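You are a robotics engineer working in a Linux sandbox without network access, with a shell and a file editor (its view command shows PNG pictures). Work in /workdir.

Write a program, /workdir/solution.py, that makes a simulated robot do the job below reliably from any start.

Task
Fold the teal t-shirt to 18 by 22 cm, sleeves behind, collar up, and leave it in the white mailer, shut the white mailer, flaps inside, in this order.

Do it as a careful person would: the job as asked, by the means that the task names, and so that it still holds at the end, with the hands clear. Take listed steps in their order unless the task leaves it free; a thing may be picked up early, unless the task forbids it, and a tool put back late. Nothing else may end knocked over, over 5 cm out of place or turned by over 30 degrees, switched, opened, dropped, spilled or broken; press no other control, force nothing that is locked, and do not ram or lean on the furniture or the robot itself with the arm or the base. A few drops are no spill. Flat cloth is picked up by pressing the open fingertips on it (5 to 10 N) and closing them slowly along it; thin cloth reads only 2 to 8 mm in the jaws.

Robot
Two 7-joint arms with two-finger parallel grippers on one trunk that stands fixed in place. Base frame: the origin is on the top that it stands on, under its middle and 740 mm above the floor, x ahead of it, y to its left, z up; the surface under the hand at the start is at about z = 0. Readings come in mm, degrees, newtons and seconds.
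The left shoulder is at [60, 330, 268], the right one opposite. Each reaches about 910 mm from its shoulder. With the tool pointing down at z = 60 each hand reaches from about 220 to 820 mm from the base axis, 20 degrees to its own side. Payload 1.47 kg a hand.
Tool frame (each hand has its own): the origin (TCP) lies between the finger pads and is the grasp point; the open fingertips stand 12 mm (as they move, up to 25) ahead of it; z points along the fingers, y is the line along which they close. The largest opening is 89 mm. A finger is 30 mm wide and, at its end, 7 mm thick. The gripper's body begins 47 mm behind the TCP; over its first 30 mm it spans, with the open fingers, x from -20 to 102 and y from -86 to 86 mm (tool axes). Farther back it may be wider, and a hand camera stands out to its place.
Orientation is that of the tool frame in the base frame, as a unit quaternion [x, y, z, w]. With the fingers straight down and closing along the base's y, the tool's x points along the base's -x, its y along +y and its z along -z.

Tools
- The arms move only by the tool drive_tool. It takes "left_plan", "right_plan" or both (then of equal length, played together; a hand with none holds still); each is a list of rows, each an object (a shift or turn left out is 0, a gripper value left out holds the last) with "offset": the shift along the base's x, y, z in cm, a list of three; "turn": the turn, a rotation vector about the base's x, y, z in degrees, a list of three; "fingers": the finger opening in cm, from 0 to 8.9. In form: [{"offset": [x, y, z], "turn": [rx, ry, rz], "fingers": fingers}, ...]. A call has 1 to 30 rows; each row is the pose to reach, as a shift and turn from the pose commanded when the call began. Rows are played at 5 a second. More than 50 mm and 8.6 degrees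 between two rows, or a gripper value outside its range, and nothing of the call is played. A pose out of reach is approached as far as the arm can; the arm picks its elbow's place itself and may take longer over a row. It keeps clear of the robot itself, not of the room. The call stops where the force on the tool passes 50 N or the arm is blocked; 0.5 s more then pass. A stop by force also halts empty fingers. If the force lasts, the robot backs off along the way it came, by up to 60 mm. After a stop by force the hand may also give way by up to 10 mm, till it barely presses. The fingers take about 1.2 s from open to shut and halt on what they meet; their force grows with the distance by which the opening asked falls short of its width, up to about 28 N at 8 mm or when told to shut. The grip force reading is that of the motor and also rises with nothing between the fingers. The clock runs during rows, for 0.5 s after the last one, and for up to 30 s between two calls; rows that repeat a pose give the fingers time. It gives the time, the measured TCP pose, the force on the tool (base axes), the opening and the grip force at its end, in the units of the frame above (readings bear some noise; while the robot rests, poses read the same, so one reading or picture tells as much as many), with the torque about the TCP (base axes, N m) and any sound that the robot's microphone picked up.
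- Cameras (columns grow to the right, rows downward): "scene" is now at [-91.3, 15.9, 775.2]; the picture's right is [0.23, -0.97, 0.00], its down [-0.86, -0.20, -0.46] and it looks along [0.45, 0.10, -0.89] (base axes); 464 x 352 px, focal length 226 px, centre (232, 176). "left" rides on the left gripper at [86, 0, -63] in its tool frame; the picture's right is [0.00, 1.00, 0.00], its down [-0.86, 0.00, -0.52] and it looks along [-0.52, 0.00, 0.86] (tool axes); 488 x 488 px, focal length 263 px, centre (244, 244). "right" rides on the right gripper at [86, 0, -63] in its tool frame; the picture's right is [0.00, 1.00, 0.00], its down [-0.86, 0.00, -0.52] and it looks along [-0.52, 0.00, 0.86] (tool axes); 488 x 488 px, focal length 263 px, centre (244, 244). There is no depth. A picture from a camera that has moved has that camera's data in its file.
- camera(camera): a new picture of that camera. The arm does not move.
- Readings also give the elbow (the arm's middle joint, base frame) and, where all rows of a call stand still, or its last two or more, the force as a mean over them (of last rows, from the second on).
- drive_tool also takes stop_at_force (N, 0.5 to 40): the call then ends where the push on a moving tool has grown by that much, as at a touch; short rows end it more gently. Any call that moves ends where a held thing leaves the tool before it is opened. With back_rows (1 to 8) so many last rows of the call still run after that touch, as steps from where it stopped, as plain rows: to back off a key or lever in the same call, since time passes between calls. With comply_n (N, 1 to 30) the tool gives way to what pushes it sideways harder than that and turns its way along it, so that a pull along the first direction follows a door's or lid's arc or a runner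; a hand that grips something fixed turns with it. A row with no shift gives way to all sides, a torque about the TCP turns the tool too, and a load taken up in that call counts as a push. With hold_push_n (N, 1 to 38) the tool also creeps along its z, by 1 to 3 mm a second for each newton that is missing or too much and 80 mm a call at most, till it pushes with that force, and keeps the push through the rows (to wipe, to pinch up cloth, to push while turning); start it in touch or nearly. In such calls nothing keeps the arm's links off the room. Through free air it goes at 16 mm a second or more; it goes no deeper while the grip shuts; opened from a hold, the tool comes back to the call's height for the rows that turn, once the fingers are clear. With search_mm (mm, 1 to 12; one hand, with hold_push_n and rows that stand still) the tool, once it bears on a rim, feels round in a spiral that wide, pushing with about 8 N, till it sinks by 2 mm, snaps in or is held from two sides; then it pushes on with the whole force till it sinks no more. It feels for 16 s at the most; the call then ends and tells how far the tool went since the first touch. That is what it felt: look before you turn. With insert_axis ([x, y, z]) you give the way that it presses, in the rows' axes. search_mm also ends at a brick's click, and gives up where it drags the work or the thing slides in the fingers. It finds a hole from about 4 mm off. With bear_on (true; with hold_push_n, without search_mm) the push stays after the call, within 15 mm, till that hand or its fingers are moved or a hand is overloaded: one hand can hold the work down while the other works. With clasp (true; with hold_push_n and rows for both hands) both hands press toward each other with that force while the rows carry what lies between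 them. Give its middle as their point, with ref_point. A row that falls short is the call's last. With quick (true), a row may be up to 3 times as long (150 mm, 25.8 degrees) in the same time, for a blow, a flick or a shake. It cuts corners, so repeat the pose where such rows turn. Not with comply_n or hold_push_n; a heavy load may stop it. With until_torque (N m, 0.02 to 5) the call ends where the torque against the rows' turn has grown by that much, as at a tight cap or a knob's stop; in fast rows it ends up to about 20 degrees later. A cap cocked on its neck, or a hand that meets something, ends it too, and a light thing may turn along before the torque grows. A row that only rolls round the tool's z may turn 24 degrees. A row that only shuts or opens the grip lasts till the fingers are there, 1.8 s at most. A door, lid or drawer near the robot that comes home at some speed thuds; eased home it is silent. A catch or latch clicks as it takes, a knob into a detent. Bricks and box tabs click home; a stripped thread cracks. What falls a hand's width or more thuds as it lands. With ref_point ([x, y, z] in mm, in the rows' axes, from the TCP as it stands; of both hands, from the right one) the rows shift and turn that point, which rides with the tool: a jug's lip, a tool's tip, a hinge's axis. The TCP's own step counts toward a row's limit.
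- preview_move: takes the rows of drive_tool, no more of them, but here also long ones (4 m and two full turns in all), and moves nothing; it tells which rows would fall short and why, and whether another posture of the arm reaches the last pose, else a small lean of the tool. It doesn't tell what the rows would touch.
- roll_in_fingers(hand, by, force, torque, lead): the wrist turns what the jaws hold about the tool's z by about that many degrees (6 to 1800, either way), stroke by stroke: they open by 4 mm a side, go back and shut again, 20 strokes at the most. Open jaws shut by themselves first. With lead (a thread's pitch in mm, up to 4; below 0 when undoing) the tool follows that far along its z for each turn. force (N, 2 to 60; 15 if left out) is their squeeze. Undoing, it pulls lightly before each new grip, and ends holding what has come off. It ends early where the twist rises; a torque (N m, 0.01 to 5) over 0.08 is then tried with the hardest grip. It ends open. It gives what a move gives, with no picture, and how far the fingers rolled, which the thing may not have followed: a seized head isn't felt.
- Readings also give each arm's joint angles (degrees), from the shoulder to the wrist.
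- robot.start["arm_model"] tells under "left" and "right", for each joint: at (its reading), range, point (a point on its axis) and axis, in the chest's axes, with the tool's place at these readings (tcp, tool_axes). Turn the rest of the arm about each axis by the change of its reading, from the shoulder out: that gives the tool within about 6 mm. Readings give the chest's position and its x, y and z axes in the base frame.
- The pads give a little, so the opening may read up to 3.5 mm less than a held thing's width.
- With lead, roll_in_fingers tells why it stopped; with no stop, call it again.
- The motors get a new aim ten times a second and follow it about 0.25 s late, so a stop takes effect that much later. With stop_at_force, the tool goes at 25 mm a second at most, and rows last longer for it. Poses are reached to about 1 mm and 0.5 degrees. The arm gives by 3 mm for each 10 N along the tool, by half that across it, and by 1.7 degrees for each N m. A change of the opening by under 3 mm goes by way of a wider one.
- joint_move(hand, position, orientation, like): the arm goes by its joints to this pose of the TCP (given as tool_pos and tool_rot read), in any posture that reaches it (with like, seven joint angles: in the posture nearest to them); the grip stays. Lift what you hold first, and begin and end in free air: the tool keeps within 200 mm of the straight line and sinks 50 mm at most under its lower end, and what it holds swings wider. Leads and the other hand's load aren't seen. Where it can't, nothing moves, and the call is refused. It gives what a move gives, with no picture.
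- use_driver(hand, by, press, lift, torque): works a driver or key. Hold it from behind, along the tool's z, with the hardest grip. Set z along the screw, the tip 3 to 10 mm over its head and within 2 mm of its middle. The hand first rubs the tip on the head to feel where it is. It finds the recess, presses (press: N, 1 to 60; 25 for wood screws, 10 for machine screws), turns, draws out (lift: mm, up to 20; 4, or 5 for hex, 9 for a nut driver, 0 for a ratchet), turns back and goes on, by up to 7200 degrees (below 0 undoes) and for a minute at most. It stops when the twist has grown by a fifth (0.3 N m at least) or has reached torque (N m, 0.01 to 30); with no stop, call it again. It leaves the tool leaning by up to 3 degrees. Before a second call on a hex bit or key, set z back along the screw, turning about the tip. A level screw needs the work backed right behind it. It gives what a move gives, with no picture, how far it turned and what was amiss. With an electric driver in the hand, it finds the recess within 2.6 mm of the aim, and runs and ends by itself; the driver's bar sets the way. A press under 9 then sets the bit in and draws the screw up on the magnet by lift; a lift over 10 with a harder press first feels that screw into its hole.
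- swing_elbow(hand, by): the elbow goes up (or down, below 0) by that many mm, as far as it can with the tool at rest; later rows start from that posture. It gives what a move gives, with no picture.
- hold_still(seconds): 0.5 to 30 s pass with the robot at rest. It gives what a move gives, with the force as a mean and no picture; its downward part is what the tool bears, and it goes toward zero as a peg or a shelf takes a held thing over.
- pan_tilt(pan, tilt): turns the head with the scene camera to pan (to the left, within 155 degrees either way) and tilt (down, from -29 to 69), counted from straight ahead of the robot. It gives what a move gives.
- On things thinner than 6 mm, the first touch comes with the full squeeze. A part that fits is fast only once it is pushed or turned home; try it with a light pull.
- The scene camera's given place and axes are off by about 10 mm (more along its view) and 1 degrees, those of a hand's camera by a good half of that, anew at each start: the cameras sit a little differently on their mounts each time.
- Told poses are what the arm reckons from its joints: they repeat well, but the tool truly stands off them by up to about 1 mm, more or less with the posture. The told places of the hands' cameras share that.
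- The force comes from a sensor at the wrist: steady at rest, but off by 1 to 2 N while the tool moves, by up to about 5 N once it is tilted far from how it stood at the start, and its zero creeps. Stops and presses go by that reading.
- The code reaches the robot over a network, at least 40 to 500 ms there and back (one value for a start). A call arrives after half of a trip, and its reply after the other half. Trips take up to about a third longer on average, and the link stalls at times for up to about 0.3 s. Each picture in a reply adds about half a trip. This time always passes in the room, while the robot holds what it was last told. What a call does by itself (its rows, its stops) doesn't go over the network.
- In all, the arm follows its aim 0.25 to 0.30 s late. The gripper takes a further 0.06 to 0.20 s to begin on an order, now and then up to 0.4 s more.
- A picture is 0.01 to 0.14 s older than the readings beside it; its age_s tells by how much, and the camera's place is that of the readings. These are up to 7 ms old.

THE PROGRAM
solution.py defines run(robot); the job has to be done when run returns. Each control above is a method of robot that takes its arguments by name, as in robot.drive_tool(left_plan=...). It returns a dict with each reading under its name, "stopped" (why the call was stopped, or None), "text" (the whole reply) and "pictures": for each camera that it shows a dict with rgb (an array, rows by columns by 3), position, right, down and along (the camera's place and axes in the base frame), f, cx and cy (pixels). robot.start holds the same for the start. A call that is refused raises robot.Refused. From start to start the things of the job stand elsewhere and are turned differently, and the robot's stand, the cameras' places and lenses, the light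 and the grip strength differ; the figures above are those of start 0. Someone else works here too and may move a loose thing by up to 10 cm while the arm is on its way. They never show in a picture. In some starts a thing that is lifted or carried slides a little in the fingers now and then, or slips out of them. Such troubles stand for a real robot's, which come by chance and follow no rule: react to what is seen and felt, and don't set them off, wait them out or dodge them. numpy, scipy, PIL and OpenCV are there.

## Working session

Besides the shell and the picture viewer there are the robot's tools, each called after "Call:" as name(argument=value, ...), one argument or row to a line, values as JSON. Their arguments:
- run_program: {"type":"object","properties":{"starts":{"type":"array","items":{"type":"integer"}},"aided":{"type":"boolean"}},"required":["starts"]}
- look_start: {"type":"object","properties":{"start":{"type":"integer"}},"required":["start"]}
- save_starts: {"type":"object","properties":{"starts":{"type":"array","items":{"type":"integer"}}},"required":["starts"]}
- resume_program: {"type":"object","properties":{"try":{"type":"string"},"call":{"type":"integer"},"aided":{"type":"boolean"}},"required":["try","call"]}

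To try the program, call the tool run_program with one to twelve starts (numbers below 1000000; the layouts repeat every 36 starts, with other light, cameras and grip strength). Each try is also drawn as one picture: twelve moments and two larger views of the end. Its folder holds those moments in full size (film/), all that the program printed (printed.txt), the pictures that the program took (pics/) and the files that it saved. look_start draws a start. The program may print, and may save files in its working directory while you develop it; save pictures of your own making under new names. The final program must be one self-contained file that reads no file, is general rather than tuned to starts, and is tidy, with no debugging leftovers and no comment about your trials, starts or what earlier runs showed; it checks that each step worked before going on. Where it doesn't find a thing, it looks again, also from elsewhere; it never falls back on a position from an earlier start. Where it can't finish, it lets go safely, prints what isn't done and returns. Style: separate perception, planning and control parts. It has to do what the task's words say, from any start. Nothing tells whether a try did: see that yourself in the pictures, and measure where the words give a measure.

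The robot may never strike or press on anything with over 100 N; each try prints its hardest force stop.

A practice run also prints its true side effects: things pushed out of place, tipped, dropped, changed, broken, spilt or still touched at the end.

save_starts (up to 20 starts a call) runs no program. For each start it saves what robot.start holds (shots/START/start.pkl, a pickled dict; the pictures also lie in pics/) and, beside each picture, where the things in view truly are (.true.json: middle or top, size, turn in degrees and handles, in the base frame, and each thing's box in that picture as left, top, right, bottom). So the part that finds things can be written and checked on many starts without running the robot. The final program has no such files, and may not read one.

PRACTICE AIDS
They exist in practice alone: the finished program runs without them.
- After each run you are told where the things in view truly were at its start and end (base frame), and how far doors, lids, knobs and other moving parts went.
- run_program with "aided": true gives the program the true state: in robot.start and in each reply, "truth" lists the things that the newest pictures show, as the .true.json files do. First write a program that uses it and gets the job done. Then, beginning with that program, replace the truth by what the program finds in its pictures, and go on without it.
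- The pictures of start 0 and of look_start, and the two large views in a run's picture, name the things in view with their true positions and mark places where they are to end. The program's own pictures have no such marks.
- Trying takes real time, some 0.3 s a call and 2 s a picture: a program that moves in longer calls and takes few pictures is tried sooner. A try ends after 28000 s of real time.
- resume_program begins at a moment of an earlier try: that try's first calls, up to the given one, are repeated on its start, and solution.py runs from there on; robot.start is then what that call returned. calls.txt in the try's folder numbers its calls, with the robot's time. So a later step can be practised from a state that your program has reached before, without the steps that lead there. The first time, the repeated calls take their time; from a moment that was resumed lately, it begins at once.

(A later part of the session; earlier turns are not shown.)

View /workdir/pics/m.png

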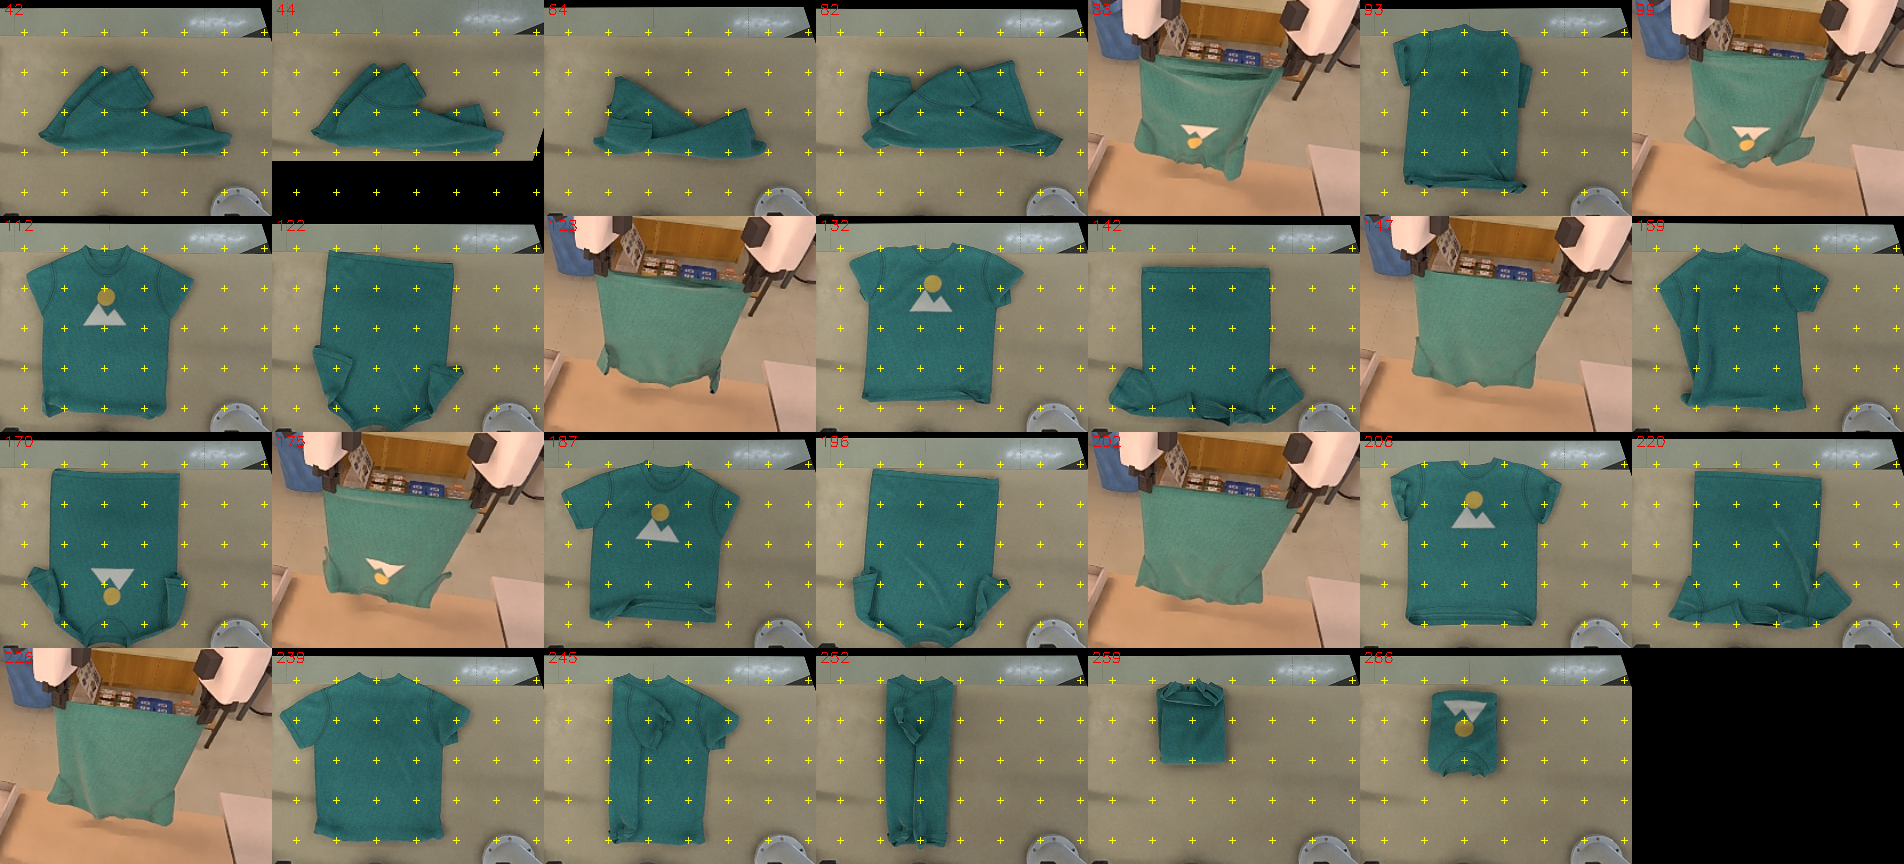

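```bash
cd /workdir && wc -l src/*.py && cat src/1_geometry.py && cat src/2_perception.py
```

```text
  153 src/1_geometry.py
  303 src/2_perception.py
  472 src/3_planning.py
  124 src/4_control.py
  422 src/5_job.py
 1474 total
"""Fold the teal t-shirt, leave it in the white mailer and shut the mailer.

Lengths are in mm and angles in degrees, in the robot's base frame.
The parts of this file: geometry, perception, planning, control, the job.
"""
from contextlib import suppress

import cv2
import numpy as np
from scipy import ndimage as ndi
from scipy.optimize import least_squares
from scipy.spatial.transform import Rotation as Rot

FOLDED = np.array([180., 220.])


class Setback(Exception):
    """A step did not work out."""


class MissedGrip(Setback):
    """The fingers shut on nothing, so the step can simply be tried again."""


def expect(condition, trouble):
    if not condition:
        raise Setback(trouble)


# ======================================================================== geometry

AHEAD, ACROSS, UP = np.eye(3)


def norm(v):
    return np.linalg.norm(v, axis=-1)


def unit(v):
    v = np.asarray(v, float)
    return v / max(norm(v), 1e-9)


def heading(v):
    return np.degrees(np.arctan2(v[1], v[0]))


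def direction(angle):
    return np.array([np.cos(np.radians(angle)), np.sin(np.radians(angle))])


def wrap(angle):
    return (angle + 180) % 360 - 180


def turn2(points, angle):
    c, s = direction(angle)
    return np.stack([c * points[..., 0] - s * points[..., 1], s * points[..., 0] + c * points[..., 1]], -1)


def spin(axis, angle):
    return Rot.from_rotvec(unit(axis) * np.radians(angle))


def frame(z, x):
    z = unit(z)
    x = unit(x - z * (x @ z))
    return Rot.from_matrix(np.c_[x, np.cross(z, x), z])


def along_outline(polygon, n):
    closed = np.vstack([polygon, polygon[:1]])
    s = np.r_[0, np.cumsum(norm(np.diff(closed, axis=0)))]
    t = np.linspace(0, s[-1], n, endpoint=False)
    return np.c_[np.interp(t, s, closed[:, 0]), np.interp(t, s, closed[:, 1])]


# Half of the flat shirt's outline: u across from its middle line, v down from the collar's tips.
HALF = np.array([[0, 15], [30, 11], [50, 0], [133, 44], [245, 120], [194, 203], [157, 188], [157, 425]], float)
PATTERN = np.vstack([HALF, HALF[:0:-1] * [-1, 1]])
MIDDLE = np.array([0., 205.])
HEM = np.array([[157., 440.], [-157., 440.]])  # its corners, as it lies after being drawn over the table


class Lie:
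    """The shirt's pattern laid on the table and folded along a line; it lies where normal . p > offset."""

    def __init__(self, x, y, angle, fold_angle=0, fold_offset=-1e4):
        self.centre, self.angle = np.stack([x, y], -1), angle
        self.normal, self.offset = direction(fold_angle), fold_offset

    def depth(self, p):
        return p @ self.normal - self.offset

    def mirror(self, p):
        return p - 2 * self.depth(p)[..., None] * self.normal

    def spread(self, q):
        """Where a point of the pattern would lie without the fold."""
        return turn2(np.asarray(q, float) - MIDDLE, self.angle) + self.centre

    def place(self, q):
        p = self.spread(q)
        return p - 2 * np.minimum(self.depth(p), 0)[..., None] * self.normal

    def on_pattern(self, p):
        return turn2(p - self.centre, -self.angle) + MIDDLE

    def level_with(self, collar):
        """The unfolded pattern, slid along its middle line until its top is level with the point."""
        return Lie(*self.spread(MIDDLE + [0, self.on_pattern(collar)[1]]), self.angle)


class Mailer:
    """The mailer's place: X runs from the hinge to the front wall, Y along the hinge, both from its middle."""
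    FRONT, SIDE, RIM, HEIGHT = 114., 144.5, 10., 60.
    LID, WING = 224., 132.

    def __init__(self, x, y, turn):
        self.centre, self.turn = np.array([x, y], float), turn
        self.X, self.Y = np.r_[direction(turn), 0], np.r_[direction(turn + 90), 0]

    def point(self, X, Y, Z):
        X, Y, Z = (np.asarray(v, float)[..., None] for v in (X, Y, Z))
        return np.r_[self.centre, 0] + X * self.X + Y * self.Y + Z * UP

    def local(self, p):
        return turn2(p - self.centre, -self.turn)

    def distance(self, other):
        """About how far its corners are from those of the other."""
        return np.hypot(norm(self.centre - other.centre), 3 * (self.turn - other.turn))

    def moved(self, before, after):
        """This place, shifted as a second measure of it has shifted."""
        turn = after.turn - before.turn
        return Mailer(*self.centre + after.centre - before.centre, self.turn + (turn if abs(turn) > 1.2 else 0))

    def lid_axes(self, angle):
        """The way along the lid and its inner normal, with the lid lowered from upright by the angle."""
        c, s = direction(angle)
        return s * self.X + c * UP, c * self.X - s * UP

    def lid_angle(self, p):
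        """The angle by which the lid is lowered when it passes through p."""
        from_hinge = p - self.point(-self.FRONT, 0, self.HEIGHT)
        return heading([from_hinge @ UP, from_hinge @ self.X])

    def on_lid(self, angle, along, Y, inward=0.):
        way, inner = self.lid_axes(angle)
        return self.point(-self.FRONT, Y, self.HEIGHT) + along * way + inward * inner


# ======================================================================== perception

CELL = 2.0
ORIGIN = np.array([-40., -520.])
GRID = np.stack(np.meshgrid(np.arange(310), np.arange(540), indexing='ij'), -1) * CELL + ORIGIN


def resample(pic, points, image):
    """The values of an image at those pixels of the picture that show the points."""
    d = points - pic['position']
    scale = pic['f'] / np.maximum(d @ pic['along'], 1.0)
    u, v = pic['cx'] - 0.5 + scale * (d @ pic['right']), pic['cy'] - 0.5 + scale * (d @ pic['down'])
    return cv2.remap(image.astype(np.float32), u.astype(np.float32), v.astype(np.float32), cv2.INTER_LINEAR)


def at_height(points, z):
    return np.concatenate([points, np.full((*points.shape[:-1], 1), float(z))], -1)


def blurred(image, sigma):
    return cv2.GaussianBlur(image.astype(np.float32), (0, 0), sigma)


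def teal(rgb):
    r, g, b = np.moveaxis(blurred(rgb, 0.8) + 3, -1, 0)
    return ((g - r) / (g + r) > 0.17) & (b / g > 0.7) & (b / g < 1.3)


def largest(mask):
    labels, n = ndi.label(mask)
    return labels == 1 + np.argmax(ndi.sum(mask, labels, range(1, n + 1))) if n else mask


def table_edges(pic):
    """How far the table top reaches ahead, to the longest step in tint, and how far it is seen bare to the left."""
    x, y = np.meshgrid(np.arange(150., 700, 3), np.arange(-400., 720, 3), indexing='ij')
    rgb = resample(pic, np.dstack([x, y, 0 * x]), blurred(pic['rgb'], 1))
    tint = np.diff(np.log(rgb + 8)) * [1.6, 0.8]
    seen = (rgb.min(-1) > 35) & ~teal(rgb)
    step = (tint[4:] - tint[:-4]) * (seen[4:] & seen[:-4])[..., None]
    length = norm((step / (norm(step)[..., None] + 0.05)).sum(1))
    ahead = x[2 + np.argmax(ndi.gaussian_filter1d(length, 1.5)), 0]
    sample = seen & (x < ahead - 30) & (abs(y + 100) < 260)
    expect(sample.any(), 'the table top is not in view')
    bare = ndi.binary_opening((norm(tint - np.median(tint[sample], 0)) < 0.12) & (x < ahead), iterations=2)
    expect(bare.any(), 'the table top is not in view')
    return ahead, np.percentile((y * bare).max(1)[bare.any(1)], 85)


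class Field:
    """Signed distance (negative inside) to the edge of a mask on a grid."""

    def __init__(self, mask, origin):
        inside, outside = ndi.distance_transform_edt(mask), ndi.distance_transform_edt(~mask)
        self.values, self.origin = CELL * np.where(mask, 0.5 - inside, outside - 0.5), origin

    def __call__(self, points, order=1):
        cells = np.moveaxis((np.asarray(points, float) - self.origin) / CELL, -1, 0)
        values = ndi.map_coordinates(self.values, cells.reshape(2, -1), order=order, mode='nearest')
        return values.reshape(cells.shape[1:])


def pattern_field():
    origin = np.array([-400., -150.])
    mask = np.zeros((400, 380), np.uint8)
    cv2.fillPoly(mask, [np.round((PATTERN - origin)[:, ::-1] / CELL * 16).astype(np.int32)], 1, shift=4)
    return Field(mask > 0, origin)


PATTERN_FIELD = pattern_field()
PATTERN_EDGE = along_outline(PATTERN, 90)


class Cloth:
    """What a picture shows of the shirt, as a map of the table top."""

    def __init__(self, pic, height=4):
        plain = largest(resample(pic, at_height(GRID, height), teal(pic['rgb'])) > 0.5)
        self.pic, self.mask = pic, ndi.binary_fill_holes(plain)
        self.points = GRID[self.mask]
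        self.area = len(self.points) * CELL ** 2
        self.shows_print = self.area - plain.sum() * CELL ** 2 > 1200
        self.found = self.area > 4000
        self.field = Field(self.mask, ORIGIN)

    def outline(self):
        contours = cv2.findContours(self.mask.astype(np.uint8), cv2.RETR_EXTERNAL, cv2.CHAIN_APPROX_NONE)[0]
        return max(contours, key=len)[:, 0, ::-1] * CELL + ORIGIN

    def near(self, p, radius):
        return self.points[norm(self.points - p) < radius]

    def side_edge(self, lie, v, side):
        """How far the cloth reaches from the pattern's middle line to one side, at v."""
        q = lie.on_pattern(self.points)
        row = side * q[abs(q[:, 1] - v) < 12, 0]
        expect(len(row), 'the shirt does not lie as it should')
        return np.percentile(row, 99.5)

    def end_edge(self, lie, u):
        """How far the cloth reaches from the collar toward the hem, at u."""
        q = lie.on_pattern(self.points)
        column = q[abs(q[:, 0] - u) < 20, 1]
        expect(len(column), 'the shirt does not lie as it should')
        return np.percentile(column, 99.5)


def shows_print(pic):
    """Whether the shirt turns its printed front to the camera."""
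    plain = largest(teal(pic['rgb']))
    return (ndi.binary_fill_holes(plain) & ~plain).sum() > 0.006 * plain.sum()


def straight_edges(outline):
    """(normal heading, offset) of the longest sides of the outline's hull."""
    hull = cv2.approxPolyDP(cv2.convexHull(outline.astype(np.float32)), 12, True)[:, 0]
    edges = []
    for a, b in zip(hull, np.roll(hull, -1, 0)):
        normal = turn2(unit(b - a), 90)
        normal = normal if (outline.mean(0) - a) @ normal > 0 else -normal
        edges.append((norm(b - a), heading(normal), a @ normal))
    return [edge[1:] for edge in sorted(edges, reverse=True)[:4]]


def find_hem(cloth):
    """The ends of that long, straight stretch of the outline which has the hem's dark seam beside it, or None."""
    outline = cloth.outline()
    shade = np.log(cloth.pic['rgb'][..., 1:].sum(-1, dtype=np.float32) + 5)
    corners = cv2.approxPolyDP(outline.astype(np.float32), 12, True)[:, 0]
    index = [np.argmin(norm(outline - corner)) for corner in corners]
    best, clearest = None, 0.055
    for i, j in zip(index, np.roll(index, -1)):
        if norm(outline[i] - outline[j]) < 170:
            continue
        edge = ndi.gaussian_filter1d(np.roll(outline, -i, 0)[:(j - i) % len(outline)], 6, axis=0, mode='nearest')
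        edge = edge[len(edge) // 8:-len(edge) // 8]
        inward = turn2(unit(edge[-1] - edge[0]), 90)
        inward *= -np.sign(cloth.field(edge + 6 * inward).mean())
        band = resample(cloth.pic, at_height(edge[:, None] + np.arange(6., 28)[:, None] * inward, 4), shade)
        profiles = np.array([part.mean(0) for part in np.array_split(band, 6)])
        line = (np.minimum(profiles[:, :9], profiles[:, 8:17]) - profiles[:, 4:13]).max(1)
        shadow = abs(profiles[:, 2:6].mean(1) - profiles[:, 16:].mean(1))
        clarity = np.median(line) - np.median(shadow) / 2
        if clarity > clearest:
            best, clearest = outline[[i, j]], clarity
    return best


def misfit(lie, cloth, edge, order=1):
    """Distances of the seen edge from the folded pattern's edge, and of the pattern's edge out of the cloth."""
    layers = np.minimum(*(PATTERN_FIELD(lie.on_pattern(p), order) for p in (edge, lie.mirror(edge))))
    outside = np.maximum(cloth.field(lie.place(PATTERN_EDGE), order), 0)
    return np.concatenate([np.maximum(layers, -lie.depth(edge)), outside], -1)


def fit_lie(cloth):
    """The once-folded pattern that explains the cloth's outline, or None if it is too crumpled for that."""
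    def penalty(distances, scale):
        return np.log1p((distances / scale) ** 2).mean(-1)

    outline, centre = cloth.outline(), cloth.points.mean(0)
    edge = along_outline(outline, 110)
    best, lowest = None, 0.75
    for fold in straight_edges(outline):
        normal = direction(fold[0])
        depths = np.arange(fold[1] - centre @ normal, 16, 15.)
        side, inward, angle = (g.reshape(-1, 1) for g in np.meshgrid(range(-75, 76, 15), depths, range(0, 360, 6)))
        xy = centre + side * turn2(normal, 90) + inward * normal
        costs = penalty(misfit(Lie(xy[:, :1], xy[:, 1:], angle, *fold), cloth, edge[::2], 0), 16)
        for _ in range(3):
            i = np.argmin(costs)
            costs[abs(wrap(angle - angle[i]))[:, 0] < 20] = np.inf
            fit = least_squares(lambda v: misfit(Lie(*v), cloth, edge), [*xy[i], *angle[i], *fold],
                                loss='cauchy', f_scale=8, x_scale=[4, 4, 1, 1, 4], max_nfev=25)
            if penalty(fit.fun, 8) < lowest:
                best, lowest = Lie(*fit.x), penalty(fit.fun, 8)
    return best


def missing_area(lie, cloth, table_end):
    """How much of the flat shirt's body, as far as it would lie on the table, is not covered with cloth."""
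    q = np.stack(np.meshgrid(np.arange(-165., 166, 4), np.arange(0., 375, 4)), -1).reshape(-1, 2)
    p = lie.spread(q[PATTERN_FIELD(q) < -10])
    return 16 * (cloth.field(p[p[:, 0] < table_end - 5]) > 0).sum()


def refit(lie, cloth, table_end, u_limit=160):
    """The pattern shifted and turned onto the edges of the body that are still unfolded, those below u_limit."""
    edge = along_outline(PATTERN, 300)
    edge = np.vstack([edge[edge[:, 1] < 370], np.linspace(*HEM, 40)[5:-5]])
    edge = edge[(edge[:, 0] > -160) & (edge[:, 0] < u_limit) & (lie.spread(edge)[:, 0] < table_end)]
    fit = least_squares(lambda x: cloth.field(Lie(*x).spread(edge)), [*lie.centre, lie.angle],
                        loss='cauchy', f_scale=8, x_scale=[4, 4, 1])
    return Lie(*fit.x)


BODY_ROWS, STRIP_ROWS = np.arange(230., 391, 20), np.arange(100., 361, 20)


def centred(lie, cloth, rows):
    """The pattern's frame moved to the line midway between the cloth's edges at these rows."""
    middles = [(cloth.side_edge(lie, v, 1) - cloth.side_edge(lie, v, -1)) / 2 for v in rows]
    slope, offset = np.polyfit(rows, middles, 1)
    return Lie(*lie.spread([offset + slope * MIDDLE[1], MIDDLE[1]]), lie.angle - np.degrees(np.arctan(slope)))


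def find_collar(lie, cloth):
    """Where the flat shirt begins, told by its shoulders: the collar may hang off the table and the hem be rolled."""
    q, (u, v) = lie.on_pattern(cloth.points), HALF[3]
    shoulders = [q[abs(q[:, 0] - side * (u - 3)) < 3, 1].min(initial=np.inf) for side in (1, -1)]
    return lie.spread([0, np.clip(np.mean(shoulders) - v, -15, 40)])


class Stack:
    """The rectangle round the folded shirt; its length is the side nearest to the given heading."""

    def __init__(self, cloth, near):
        expect(cloth.found, 'the shirt is not in view')
        hull = cv2.convexHull(cloth.points.astype(np.float32))
        angle = cv2.minAreaRect(hull)[2]
        self.heading = near + wrap(4 * (angle - near)) / 4
        q = turn2(cloth.points, -self.heading)
        low, high = np.percentile(q, [0.2, 99.8], axis=0)
        self.size = (high - low)[::-1]
        self.filled = cv2.contourArea(hull) / self.size.prod()
        middle = (low[1] + high[1]) / 2
        self.end = turn2(np.array([q[abs(q[:, 1] - middle) < 15, 0].max(), middle]), self.heading)


def check_fold(views, tolerance):
    """Gives the folded shirt's size, the mean of these views of it, if that is the size asked for."""
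    size = np.mean([stack.size for stack in views], 0)
    expect((abs(size / FOLDED - 1) < tolerance).all(), 'the shirt measures %.0f by %.0f mm' % (*size,))
    expect(np.mean([stack.filled for stack in views]) > 1 - 1.3 * tolerance, 'the folded shirt is out of square')
    return size


def edge_strength(image, axis, cell):
    """How sharply the image changes along an axis; its last channel tells where that counts."""
    slope = norm(np.gradient(image[..., :-1], axis=axis)) / cell
    return image[..., -1] * slope / (slope + 0.02)


def match_rim(pic, image, guess, reach, cell, height):
    """(score, mailer) for that shift of the guess, within reach, which best puts the rim on edges of the image."""
    X, Y = np.arange(-reach - 130., reach + 131, cell), np.arange(-reach - 160., reach + 161, cell)
    flat = blurred(resample(pic, guess.point(X[:, None], Y, height), image), 0.7)
    front = ndi.uniform_filter1d(edge_strength(flat, 0, cell), int(270 / cell) | 1, axis=1)
    sides = ndi.uniform_filter1d(edge_strength(flat, 1, cell), int(210 / cell) | 1, axis=0)
    dX, dY = np.meshgrid(*[np.arange(-reach, reach + 0.1, cell / 2)] * 2, indexing='ij')

    def line(strength, X0, Y0):
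        return ndi.map_coordinates(strength, [(dX + X0 - X[0]) / cell, (dY + Y0 - Y[0]) / cell], order=1)

    score = line(front, Mailer.FRONT - 2, 0)
    for side in (1, -1):
        score += line(sides, 5, side * Mailer.SIDE) + 0.5 * line(sides, 5, side * (Mailer.SIDE - Mailer.RIM))
    i = np.unravel_index(np.argmax(score), score.shape)
    return score[i] / 4, Mailer(*guess.point(dX[i], dY[i], 0)[:2], guess.turn)


def fit_mailer(pic, guess):
    """The open mailer, sought by its rim round the guess, or None. Leaving the height open takes up errors of scale."""
    def best(guesses, turns, heights, reach, cell):
        return max((match_rim(pic, image, Mailer(*near.centre, near.turn + turn), reach, cell, height)
                    for near in guesses for turn in turns for height in heights), key=lambda fit: fit[0])

    light = np.log(blurred(pic['rgb'], 0.6) + 8)
    no_cloth = ~ndi.binary_dilation(teal(pic['rgb']), iterations=2)
    image = np.dstack([light.mean(-1), 2 * (light[..., 0] - light[..., 2]), no_cloth])
    rough = [best([guess], np.arange(-30, 31, 1.5), [height], 168, 3)[1] for height in (56, 63, 70)]
    score, mailer = best(rough, np.arange(-1.5, 1.6, 0.5), range(48, 79, 3), 9, 1.5)
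    return mailer if score > 0.68 else None


def cloth_at_mailer(pic, mailer):
    """The areas of cloth that are seen through the mailer's opening and on or just beyond its walls."""
    X, Y = np.meshgrid(np.arange(-150., 151, CELL), np.arange(-180., 181, CELL), indexing='ij')
    cloth = ndi.binary_opening(resample(pic, mailer.point(X, Y, Mailer.HEIGHT), teal(pic['rgb'])) > 0.5, iterations=2)
    within = (abs(X) < Mailer.FRONT + 4) & (abs(Y) < Mailer.SIDE - 4)
    return (cloth & within).sum() * CELL ** 2, (cloth & ~within).sum() * CELL ** 2


def patch_shift(before, after, points, reach):
    """By how many steps of a grid of points what is seen there has shifted between two pictures; infinite if unclear."""
    patches = [resample(pic, points, np.log(pic['rgb'].mean(-1) + 8)) for pic in (before, after)]
    first, second = (blurred(patch, 1) - blurred(patch, 6) for patch in patches)
    match = cv2.matchTemplate(second, first[reach:-reach, reach:-reach], cv2.TM_CCOEFF_NORMED)
    return np.array(np.unravel_index(match.argmax(), match.shape)) - (reach if match.max() > 0.5 else np.inf)


def seen_shift(before, after, mailer, X, Y):
    """How far the part of the mailer within the ranges X and Y has moved between two pictures from one place."""
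    return norm(patch_shift(before, after, mailer.point(np.arange(*X)[:, None], np.arange(*Y), Mailer.HEIGHT), 25))


def camera_error(pic, opposite):
    """By how much a picture misplaces the table, told by one from the same place but half a turn round; or None."""
    offsets = np.stack(np.meshgrid(np.arange(-160., 161), np.arange(-250., 251), indexing='ij'), -1)
    shift = patch_shift(opposite, pic, at_height(pic['position'][:2] + offsets, 5), 50)
    return np.r_[shift / 2, 0] if abs(shift).max() < 50 else None
```

```bash
cd /workdir && cat src/3_planning.py
```

```text
# ======================================================================== planning: the arms
# A waypoint is (position, orientation, finger opening, least number of rows); None or leaving out keeps a value.

HANDS = ('left', 'right')
OTHER = {'left': 'right', 'right': 'left'}
SIDE = {'left': 1, 'right': -1}
SHOULDER = {hand: np.array([60., 330. * SIDE[hand], 268.]) for hand in HANDS}
UPPER_ARM, FOREARM, WRIST_OFFSET, HAND_LENGTH = 297., 351., 76., 247.
CAMERA_MOUNT = np.array([86., 0., -63.])
FINGERTIP = np.array([0., 0., 24.])
WIDE, PINCH = 89, 44
SHUT = (None, None, 0)


def down(camera):
    """Fingers straight down, the hand's camera standing out toward the given heading."""
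    return frame(-UP, np.r_[direction(camera), 0])


def camera_heading(rot):
    upright = Rot.align_vectors([-UP], [rot.apply(UP)])[0] * rot
    return heading(upright.apply(AHEAD))


def azimuth(hand, p):
    return heading(np.asarray(p)[:2] - SHOULDER[hand][:2])


def within_wrist(hand, p, camera):
    """The nearest camera heading that the wrist can roll to."""
    middle = azimuth(hand, p)
    return middle + np.clip(camera - middle, -160, 160)


def easiest(hand, p, camera, period=360):
    """Of the headings that repeat with the period, the one that takes least roll of the wrist."""
    middle = azimuth(hand, p)
    return middle + wrap((camera - middle) * 360 / period) * period / 360


def posture(hand, pos, rot):
    """Wrist and elbow for a tool pose, with the arm in one upright plane."""
    z = rot.apply(UP)
    back = pos - HAND_LENGTH * z - SHOULDER[hand]
    out = unit(np.r_[back[:2], 0])
    wrist = back - WRIST_OFFSET * unit(np.cross(z, np.cross(UP, out)))
    d = norm(wrist)
    bend = np.arccos(np.clip((UPPER_ARM ** 2 + d * d - FOREARM ** 2) / (2 * UPPER_ARM * d), -1, 1))
    rise = np.arctan2(wrist[2], wrist @ out) + bend
    return SHOULDER[hand] + wrist, SHOULDER[hand] + UPPER_ARM * (np.cos(rise) * out + np.sin(rise) * UP)


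def spheres(hand, pos, rot):
    """Centres and radii of spheres that cover the arm."""
    wrist, elbow = posture(hand, pos, rot)
    outer = SIDE[hand] * unit(np.cross(UP, wrist - SHOULDER[hand]))
    gripper = [[0, 0, 0], [10, -55, -70], [10, 55, -70], [75, 0, -70], [0, 0, -120], [0, 0, -180], [0, 0, -247]]
    centres = [*(pos + rot.apply(gripper)), wrist - 18 * outer, wrist + 40 * outer + 0.2 * (elbow - wrist),
               *(wrist + np.array([[0.45], [0.7], [1.0]]) * (elbow - wrist)), (elbow + SHOULDER[hand]) / 2]
    return np.array(centres), np.array([25, 35, 35, 35, 45, 45, 45, 45, 45, 70, 80, 75, 75])


def gap(a, b):
    return (norm(a[0][:, None] - b[0]) - a[1][:, None] - b[1]).min()


def reaching(hand, pos, camera, axis=None):
    """The most upright tool orientation, leaning about the given axis, with which the arm reaches pos at ease."""
    pos = np.asarray(pos, float)
    axis = np.cross(pos - SHOULDER[hand], UP) if axis is None else axis
    options = []
    for lean in sorted(np.arange(-85, 86, 2.5), key=abs):
        rot = spin(axis, lean) * down(camera)
        wrist, elbow = posture(hand, pos, rot)
        d = norm(wrist - SHOULDER[hand])
        strain = max(d - 610, 0) + max(165 - d, 0) + max(-25 - elbow[0], 0)
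        if strain == 0:
            return rot
        options.append((strain, rot))
    return min(options, key=lambda option: option[0])[1]


def eased(hand, pos, rot):
    """The orientation, leant inward as far as it takes to keep the elbow from swinging out behind the robot."""
    axis = np.cross(UP, pos - SHOULDER[hand])
    for lean in range(60):
        leant = spin(axis, lean) * rot
        if posture(hand, pos, leant)[1][0] > -40:
            return leant
    return rot


def at(hand, pos, camera=None, opening=None, rows=None, axis=None):
    """A waypoint with the fingers as nearly straight down as the arm allows; the camera faces outward if not given."""
    camera = within_wrist(hand, pos, 90 * SIDE[hand] if camera is None else camera)
    return np.array(pos, float), reaching(hand, pos, camera, axis), opening, rows


def swing(hand, start, goal, n=4):
    """Waypoints from start to goal that keep the hand on an arc round its shoulder."""
    def polar(pos, rot):
        angle = azimuth(hand, pos)
        return np.array([norm((pos - SHOULDER[hand])[:2]), angle, pos[2], wrap(camera_heading(rot) - angle)])

    way = [start]
    for radius, angle, z, roll in np.linspace(polar(*start[:2]), polar(*goal[:2]), n + 1)[1:-1]:
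        way.append(at(hand, [*(SHOULDER[hand][:2] + radius * direction(angle)), z], angle + roll, goal[2]))
    return way + [goal]


def interleave(ways):
    """(clearance, ways) with one hand delayed as far as it takes to keep the arms apart."""
    bodies = {hand: [spheres(hand, *pose[:2]) for pose in ways[hand]] for hand in HANDS}
    n = len(ways['left']) - 1
    options = []
    for delay in sorted(range(-n, n + 1), key=abs):
        steps = np.clip(np.arange(1, n + abs(delay) + 1)[:, None] - np.maximum([delay, -delay], 0), 0, n)
        room = min(gap(bodies['left'][i], bodies['right'][j]) for i, j in steps[:-1])
        options.append((min(room, 90) - 3 * abs(delay), steps))
    room, steps = max(options, key=lambda option: option[0])
    return room, {hand: [ways[hand][i] for i in steps[:, k]] for k, hand in enumerate(HANDS)}


def plan_route(start, goals):
    """Waypoints for both hands through free air; where the direct way is tight, by way of an arm's own side."""
    def leg(a, b):
        return interleave({h: [a[h]] * 5 if a[h] is b[h] else swing(h, a[h], b[h]) for h in HANDS})

    ends = {**start, **goals}
    room, route = leg(start, ends)
    for hand in goals:
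        if room < 40:
            via = {**ends, hand: at(hand, [390, 250 * SIDE[hand], 300], 30 * SIDE[hand])}
            first, second = leg(start, via), leg(via, ends)
            if min(first[0], second[0]) - 20 > room:
                room, route = min(first[0], second[0]) - 20, {h: first[1][h] + second[1][h] for h in HANDS}
    return route


def between(a, b, part):
    return a[0] + (b[0] - a[0]) * part, Rot.from_rotvec((b[1] * a[1].inv()).as_rotvec() * part) * a[1]


def rows_needed(a, b, step, turn):
    return int(np.ceil(max(norm(b[0] - a[0]) / step, np.degrees((b[1] * a[1].inv()).magnitude()) / turn, 1) - 1e-6))


def plan_rows(start, routes, may_lean, step, turn):
    """(position, orientation, opening) for each row and hand, the hands passing their waypoints together."""
    now, rows = {hand: start[hand] for hand in routes}, {hand: [] for hand in routes}
    for i in range(max(map(len, routes.values()))):
        n, begin, goal, opening = 1, now, {}, {}
        for hand, route in routes.items():
            pos, rot, opening[hand], least = (*(route[i] if i < len(route) else ()), *[None] * 4)[:4]
            goal[hand] = now[hand][0] if pos is None else np.array(pos, float), now[hand][1] if rot is None else rot
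            n = max(n, least or 1, rows_needed(now[hand], goal[hand], step, turn))
        for k in range(1, n + 1):
            aim = {hand: between(begin[hand], goal[hand], k / n) for hand in routes}
            aim = {hand: (pos, eased(hand, pos, rot) if may_lean else rot) for hand, (pos, rot) in aim.items()}
            m = max(rows_needed(now[hand], aim[hand], 1.01 * step, 1.02 * turn) for hand in routes)
            for hand in routes:
                rows[hand] += [(*between(now[hand], aim[hand], j / m), opening[hand]) for j in range(1, m + 1)]
            now = aim
    return rows


def viewpoint(y, turn=0):
    """The right hand's pose for a picture of the table from above."""
    rot = spin(UP, turn) * spin(ACROSS, -10) * down(0)
    return np.array([370., y, 480]) - rot.apply(CAMERA_MOUNT), rot, WIDE


def pinch_pose(hand, p, camera, deeper):
    """The pose in which the open fingertips press cloth on the table at p."""
    rot = reaching(hand, [*p, 25], camera, down(camera).apply(ACROSS))
    corner_dip = 15 * abs(rot.apply(AHEAD)[2])
    return np.array([*p, corner_dip + 0.5 - deeper]) - 23 * rot.apply(UP), rot


# ======================================================================== planning: the shirt

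STRIP_WIDTH = FOLDED[0] - 16  # the strip widens again as it is folded in half
HALF_FOLD = FOLDED[1] + 5  # the fold takes up cloth as it rounds off
IN_FINGERS = 22  # cloth that a pinch gathers up
HALF_SPAN = 58  # two hands side by side


def far_tip(points, root, inset):
    """A pinch point at the tip that is farthest from the root, and the heading of that tip."""
    expect(len(points), 'no tip of the shirt is in reach')
    tip = points[np.argmax(norm(points - root))]
    out = unit(tip - points[norm(points - tip) < 45].mean(0))
    return tip - inset * out, heading(out)


def in_left_reach(points, table_end):
    left, right = (norm(points - SHOULDER[hand][:2]) for hand in HANDS)
    return points[(left > 230) & (left < 700) & (right > 150) & (norm(points) > 130) & (points[:, 0] < table_end - 10)]


def hem_hold(cloth, ends, table_end):
    """Pinch points on the corners by the given ends of the hem and the length of cloth between them, or None."""
    if ends is None or not all(len(cloth.near(end, 60)) for end in ends):
        return None
    middle = np.mean(ends, 0)
    inward = turn2(unit(ends[1] - ends[0]), 90)
    root = middle + 110 * inward * np.sign((cloth.points.mean(0) - middle) @ inward)
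    points = [far_tip(cloth.near(end, 90), root, 22)[0] for end in ends]
    apart = norm(points[0] - points[1])
    if 190 < apart < 330 and all(110 < p[0] < table_end - 6 for p in points):
        return points, min(apart + 20, norm(HEM[0] - HEM[1]) - 35)
    return None


def on_shoulder(lie, cloth, q):
    """A pinch point by the point q of a shoulder's edge, or None if the fold hides it or doubles it with cloth."""
    out = unit([np.sign(q[0]) * 0.5, -0.87])
    flat, p, way = lie.spread(q - 20 * out), lie.place(q), turn2(out, lie.angle)
    if abs(lie.depth(flat)) > 45 and PATTERN_FIELD(lie.on_pattern(lie.mirror(flat))[None])[0] < 15:
        return None
    if lie.depth(flat) < 0:
        way = way - 2 * (way @ lie.normal) * lie.normal
    t = np.arange(-30., 31)
    inside = cloth.field(p + t[:, None] * way) < 0
    return p + (t[np.argmin(inside)] - 15) * way if inside[0] and not inside[-1] else None


def shoulder_hold(lie, cloth, table_end):
    """Pinch points on both shoulders and the length of cloth between them, or None."""
    points, on_pattern = [], []
    for side in (1, -1):
        for u in (120, 100, 140, 80, 165):
            q = np.array([side * u, np.interp(u, *HALF[2:5].T)])
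            p = on_shoulder(lie, cloth, q)
            if p is not None and p[0] < table_end - 10:
                points.append(p)
                on_pattern.append(q - [side * 8, -13])
                break
    return (points, norm(on_pattern[0] - on_pattern[1])) if len(points) == 2 else None


def next_hold(cloth, laid, history, table_end):
    """By what to take the shirt next, and the hold. Hem and shoulders take turns: each lay straightens the other end."""
    hem = history[-2:] != ['hem'] * 2 and hem_hold(cloth, laid.spread(HEM) if laid else find_hem(cloth), table_end)
    if hem and not laid:
        return 'hem', hem
    lie = history[-1:] != ['shoulders'] and (fit_lie(cloth) or laid)
    shoulders = lie and shoulder_hold(lie, cloth, table_end)
    return ('shoulders', shoulders) if shoulders else ('hem', hem) if hem else ('tips', None)


def ready_to_fold(lie, cloth, table_end, slack):
    """Whether the shirt lies flat on its face, its hem toward the robot and within reach of both hands."""
    hem = lie.spread(HEM.mean(0))
    return (not cloth.shows_print and missing_area(lie, cloth, table_end) < slack and abs(wrap(lie.angle - 90)) < 15
            and 95 < hem[0] < table_end - 315 and abs(hem[1] + 20) < 70)


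def pair_at(centre, turn, span, cameras):
    """Waypoints for the two hands, the span apart on a line that is turned from across."""
    half = np.r_[direction(90 + turn), 0] * span / 2
    return {hand: at(hand, centre + SIDE[hand] * half, cameras[hand] + turn) for hand in HANDS}


def pair_routes(pairs):
    return {hand: [pair[hand] for pair in pairs] for hand in HANDS}


def lay_routes(span, z, cameras, length, nearest):
    """Swing the hanging shirt out and draw it back over the table, the held edge ending near the robot."""
    y = {'left': min(122, span / 2 - 15)}
    y['right'] = y['left'] - span
    end = np.interp(y['right'], [-300, -250, -175], [245, 215, nearest])
    way = (535, z), (535, 0.72 * length), (end + 190, 95), (end + 70, 48), (end, 38)
    return {hand: [at(hand, [x, y[hand], z], cameras[hand], axis=ACROSS if x < 400 else None) for x, z in way]
            for hand in HANDS}


def arc(hand, start, end, camera, height, end_height, ahead=0):
    """Waypoints that carry a pinch over a crease; the top of the arc lies so far ahead of its middle."""
    top = np.r_[ahead * unit(end - start), height]
    return [at(hand, np.r_[start + (end - start) * (1 - np.cos(t)) / 2, z] + top * np.sin(t), camera,
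               axis=down(camera).apply(ACROSS))
            for t, z in np.linspace([0, 28], [np.pi, end_height], 13)[1:]]


def on_hem(lie, cloth, u, inset, nearest):
    """The v of a pinch on the hem at u, which comes no nearer to the trunk than given."""
    v = cloth.end_edge(lie, u) - inset
    return v - max(nearest - lie.spread([u, v])[0], 0)


def plan_side_fold(lie, cloth, side, second, inset):
    """Pinch spots on a sleeve and the hem's corner, the arcs that fold that side in, and the way they go."""
    out = turn2(np.array([side, 0.]), lie.angle)
    camera = wrap(2 * (heading(out) + 90)) / 2
    sleeve = max((140, 125, 155, 170), key=lambda v: cloth.side_edge(lie, v, side) - 0.3 * abs(v - 140))
    near = 'left' if out[1] > 0 else 'right'
    spots, arcs = {}, {}
    for hand, v in (near, sleeve), (OTHER[near], on_hem(lie, cloth, side * 120, inset + 2, 105)):
        u = cloth.side_edge(lie, v, side) - inset
        crease, creep = STRIP_WIDTH / 2, 3 if second else 8
        if second:
            crease += np.clip(crease - cloth.side_edge(lie, min(v, STRIP_ROWS[-1]), -side), -15, 15)
        held = u - IN_FINGERS
        start, end = lie.spread([[side * u, v], [side * (2 * (crease + creep) - held), v]])
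        spots[hand] = start, camera
        arcs[hand] = arc(hand, start, end, camera, max(0.75 * (held - crease - 12), 52), 38, 10 if hand == near else 25)
    return spots, arcs, -out


def plan_half_fold(lie, cloth, inset):
    """Pinch spots on the strip's hem, the arcs that bring it to the collar, and the way they go."""
    way = turn2(np.array([0, -1.]), lie.angle)
    spots, arcs = {}, {}
    for hand in HANDS:
        u = SIDE[hand] * HALF_SPAN
        v = on_hem(lie, cloth, u, inset, 125)
        held = v - IN_FINGERS
        start, end = lie.spread([[u, v], [u, 2 * HALF_FOLD - held + 23]])
        camera = within_wrist(hand, start, 90 * SIDE[hand] + heading(way))
        spots[hand] = start, camera
        arcs[hand] = arc(hand, start, end, camera, 0.8 * (held - HALF_FOLD), 46)
    return spots, arcs, way


def plan_turn_over(lie, cloth, inset):
    """Pinch spots on the fold, and the routes that hang the stack from it and lay it down on its other face."""
    middle = (cloth.side_edge(lie, HALF_FOLD - 50, 1) - cloth.side_edge(lie, HALF_FOLD - 50, -1)) / 2
    turn, cameras = lie.angle - 90, {hand: 90 * SIDE[hand] for hand in HANDS}
    spots = {}
    for hand in HANDS:
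        u = middle + SIDE[hand] * HALF_SPAN
        spots[hand] = lie.spread([u, cloth.end_edge(lie, u) - inset]), cameras[hand] + turn
    x, y = (spots['left'][0] + spots['right'][0]) / 2
    y_end = np.clip(y, -60, 20)
    rise = [(x + 3, y, 90, turn), (x + 18, y, 180, turn), (x + 18, y, 240, turn), (x - 25, y_end, 285, 0)]
    lay = [(x, y_end, z, 0) for x, z in ((250, 285), (242, 232), (265, 205), (330, 160), (395, 100), (444, 42))]
    return spots, pair_routes([pair_at(np.array(pose[:3]), pose[3], 2 * HALF_SPAN, cameras) for pose in rise + lay])


# ======================================================================== planning: the mailer

LOADING_PLACE = Mailer(355, 325, 0)
STACK_X = -4  # off the front wall, to leave room for the tuck flap
LAG = 7  # of the stack's heading behind the hand that draws it round
WORK_ANGLE = 14  # of the lid while its flaps are bent
TUCK_Y = -65


def parking_place(table_left):
    """Where the mailer leaves most room for folding and still stands on the table."""
    return Mailer(365, np.clip(table_left - 112, 433, 450), -5)


def over_mailer(mailer, side):
    """The left hand's pose for a picture into the mailer from one of its sides."""
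    pos = mailer.point(70, 40 * side, 380)
    return at('left', [max(pos[0], 380), *pos[1:]], mailer.turn + 90 * side, WIDE)


def wall_grip(mailer, z):
    return mailer.point(Mailer.FRONT, 0, z), down(mailer.turn + 90)


def drag_route(grip, stack_heading, mailer):
    """Waypoints that draw the stack round by its fold until it points at the mailer's near wall."""
    lever = 125
    start, end = grip - lever * direction(stack_heading), mailer.point(STACK_X, -365, 0)[:2]
    route = []
    for part in np.linspace(0, 1, 9)[1:]:
        angle = stack_heading + (mailer.turn + 90 - stack_heading) * part
        pivot = start + (end - start) * [np.sin(part * np.pi / 2), 1 - np.cos(part * np.pi / 2)]
        route.append(at('right', [*(pivot + lever * direction(angle)), 36], angle - 90 + LAG * part))
    return route


def loading_route(mailer, length):
    """Waypoints that draw the stack over the near wall and lay it in the middle of the mailer."""
    end = np.clip(length, 210, 225) / 2 - 19
    route = []
    for Y, z, lean in ((-215, 60, 5), (-175, 100, 10), (-120, 105, 14), (-50, 85, 14),
                       (end - 60, 62, 14), (end - 20, 38, 14), (end, 22, 14)):
        tip = mailer.point(STACK_X, Y, z)
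        rot = spin(mailer.Y, lean) * reaching('right', tip + 20 * UP, mailer.turn + LAG, mailer.X)
        route.append((tip - 22 * rot.apply(UP), rot))
    return route


def backstop(mailer):
    """Waypoints that set the left hand's fingertips behind the far wall, so that the mailer cannot slide away."""
    rot = spin(mailer.X, -60) * down(mailer.turn)
    pos = mailer.point(STACK_X, Mailer.SIDE + 9, 38) - rot.apply(FINGERTIP)
    return [at('left', mailer.point(90, 220, 300), mailer.turn, 0), (pos + 40 * mailer.Y + 90 * UP, rot),
            (pos + 25 * mailer.Y,), (pos, rot, None, 2)]


def unpacking_point(cloth, mailer):
    """A pinch point well within the cloth and clear of the mailer's walls."""
    X, Y = mailer.local(cloth.points).T
    points = cloth.points[(abs(X - 10) < 35) & ((abs(Y) < 70) | (Y < -Mailer.SIDE - 80))]
    expect(len(points), 'the shirt is out of reach on the mailer')
    return points[np.argmin(cloth.field(points))]


def beside_lid(mailer, hand, angle, lean):
    """An orientation that points at the lid's edge from the hand's own side, with a finger for each face."""
    way = mailer.lid_axes(angle)[0]
    c, s = direction(lean)
    return frame(-SIDE[hand] * c * mailer.Y - s * way, -SIDE[hand] * way)


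def lid_clamp(mailer, angle):
    """The right hand's pose on the near wing and the lid."""
    return mailer.on_lid(angle, 140, -Mailer.WING - 5), beside_lid(mailer, 'right', angle, 12)


def tuck_pinch(mailer, angle):
    """The left hand's pose with the tuck flap pinched flat on the lid."""
    return mailer.on_lid(angle, Mailer.LID - 21, TUCK_Y, 3.5), frame(-mailer.lid_axes(angle)[0], mailer.Y)


class Flap:
    """Poses with which the left hand bends a flap of the lid over and lays it flat on the lid's inner face."""

    def __init__(self, crease, out, inner, clamp_rot, flat_rot, inset, angle):
        self.crease, self.out, self.inner, self.flat_rot, self.angle = crease, out, inner, flat_rot, angle
        self.clamp = crease + inset * out - clamp_rot.apply(FINGERTIP), clamp_rot
        self.flat = crease - 43 * out + 3.5 * inner - flat_rot.apply(FINGERTIP), flat_rot

    def turned(self, angle, back=0):
        turn = spin(np.cross(self.out, self.inner), angle)
        rot = turn * self.clamp[1]
        return self.crease + turn.apply(self.clamp[0] - self.crease) - back * rot.apply(UP), rot

    def bend(self):
        """Turn the clamped flap over, ease it back to where it stays by itself and let it go."""
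        rest = 8 * np.ceil(self.angle / 16)
        angles = [*np.arange(8, self.angle, 8), *np.arange(self.angle, rest - 1, -8)]
        return [self.turned(angle) for angle in angles] + [(None, None, 24), (*self.turned(rest, 60), None, 2)]

    def flatten(self):
        """Slide over the half-bent flap with one finger, the other passing behind the lid."""
        return [(self.crease + out * self.out + (inner - 28.5) * self.inner - 23 * self.flat_rot.apply(UP),
                 self.flat_rot, 50) for out, inner in ((55, 32), (22, 32), (0, 36), (-20, 34), (-35, 27), (-43, 23))]


def far_wing(mailer):
    rots = [beside_lid(mailer, 'left', WORK_ANGLE, lean) for lean in (25, 15)]
    return Flap(mailer.on_lid(WORK_ANGLE, 150, Mailer.WING), mailer.Y, mailer.lid_axes(WORK_ANGLE)[1], *rots, 18, 120)


def tuck_flap(mailer):
    rot = tuck_pinch(mailer, WORK_ANGLE)[1]
    return Flap(mailer.on_lid(WORK_ANGLE, Mailer.LID, TUCK_Y), *mailer.lid_axes(WORK_ANGLE), rot, rot, 14, 96)


def near_wing_push(mailer, lid_angle, wing_angle, radius=34, clear=0):
    """The pose in which the right hand's shut fingertips hold the near wing bent by an angle."""
    rot, inner = beside_lid(mailer, 'right', WORK_ANGLE, 12), mailer.lid_axes(lid_angle)[1]
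    c, s = direction(wing_angle)
    along, face = -c * mailer.Y + s * inner, s * mailer.Y + c * inner
    tip = mailer.on_lid(lid_angle, 150, -Mailer.WING) + radius * along - (7 * abs(c) + 1.5 + clear) * face
    return tip - rot.apply(FINGERTIP), rot


def lid_press(mailer, angle, clear=0):
    """The pose in which the right hand's shut fingertips bear on the outside of the lid."""
    rot = frame(0.9 * mailer.Y - 0.42 * UP, UP)
    return mailer.on_lid(angle, 140, -112, -10 - clear) - rot.apply(FINGERTIP), rot
```

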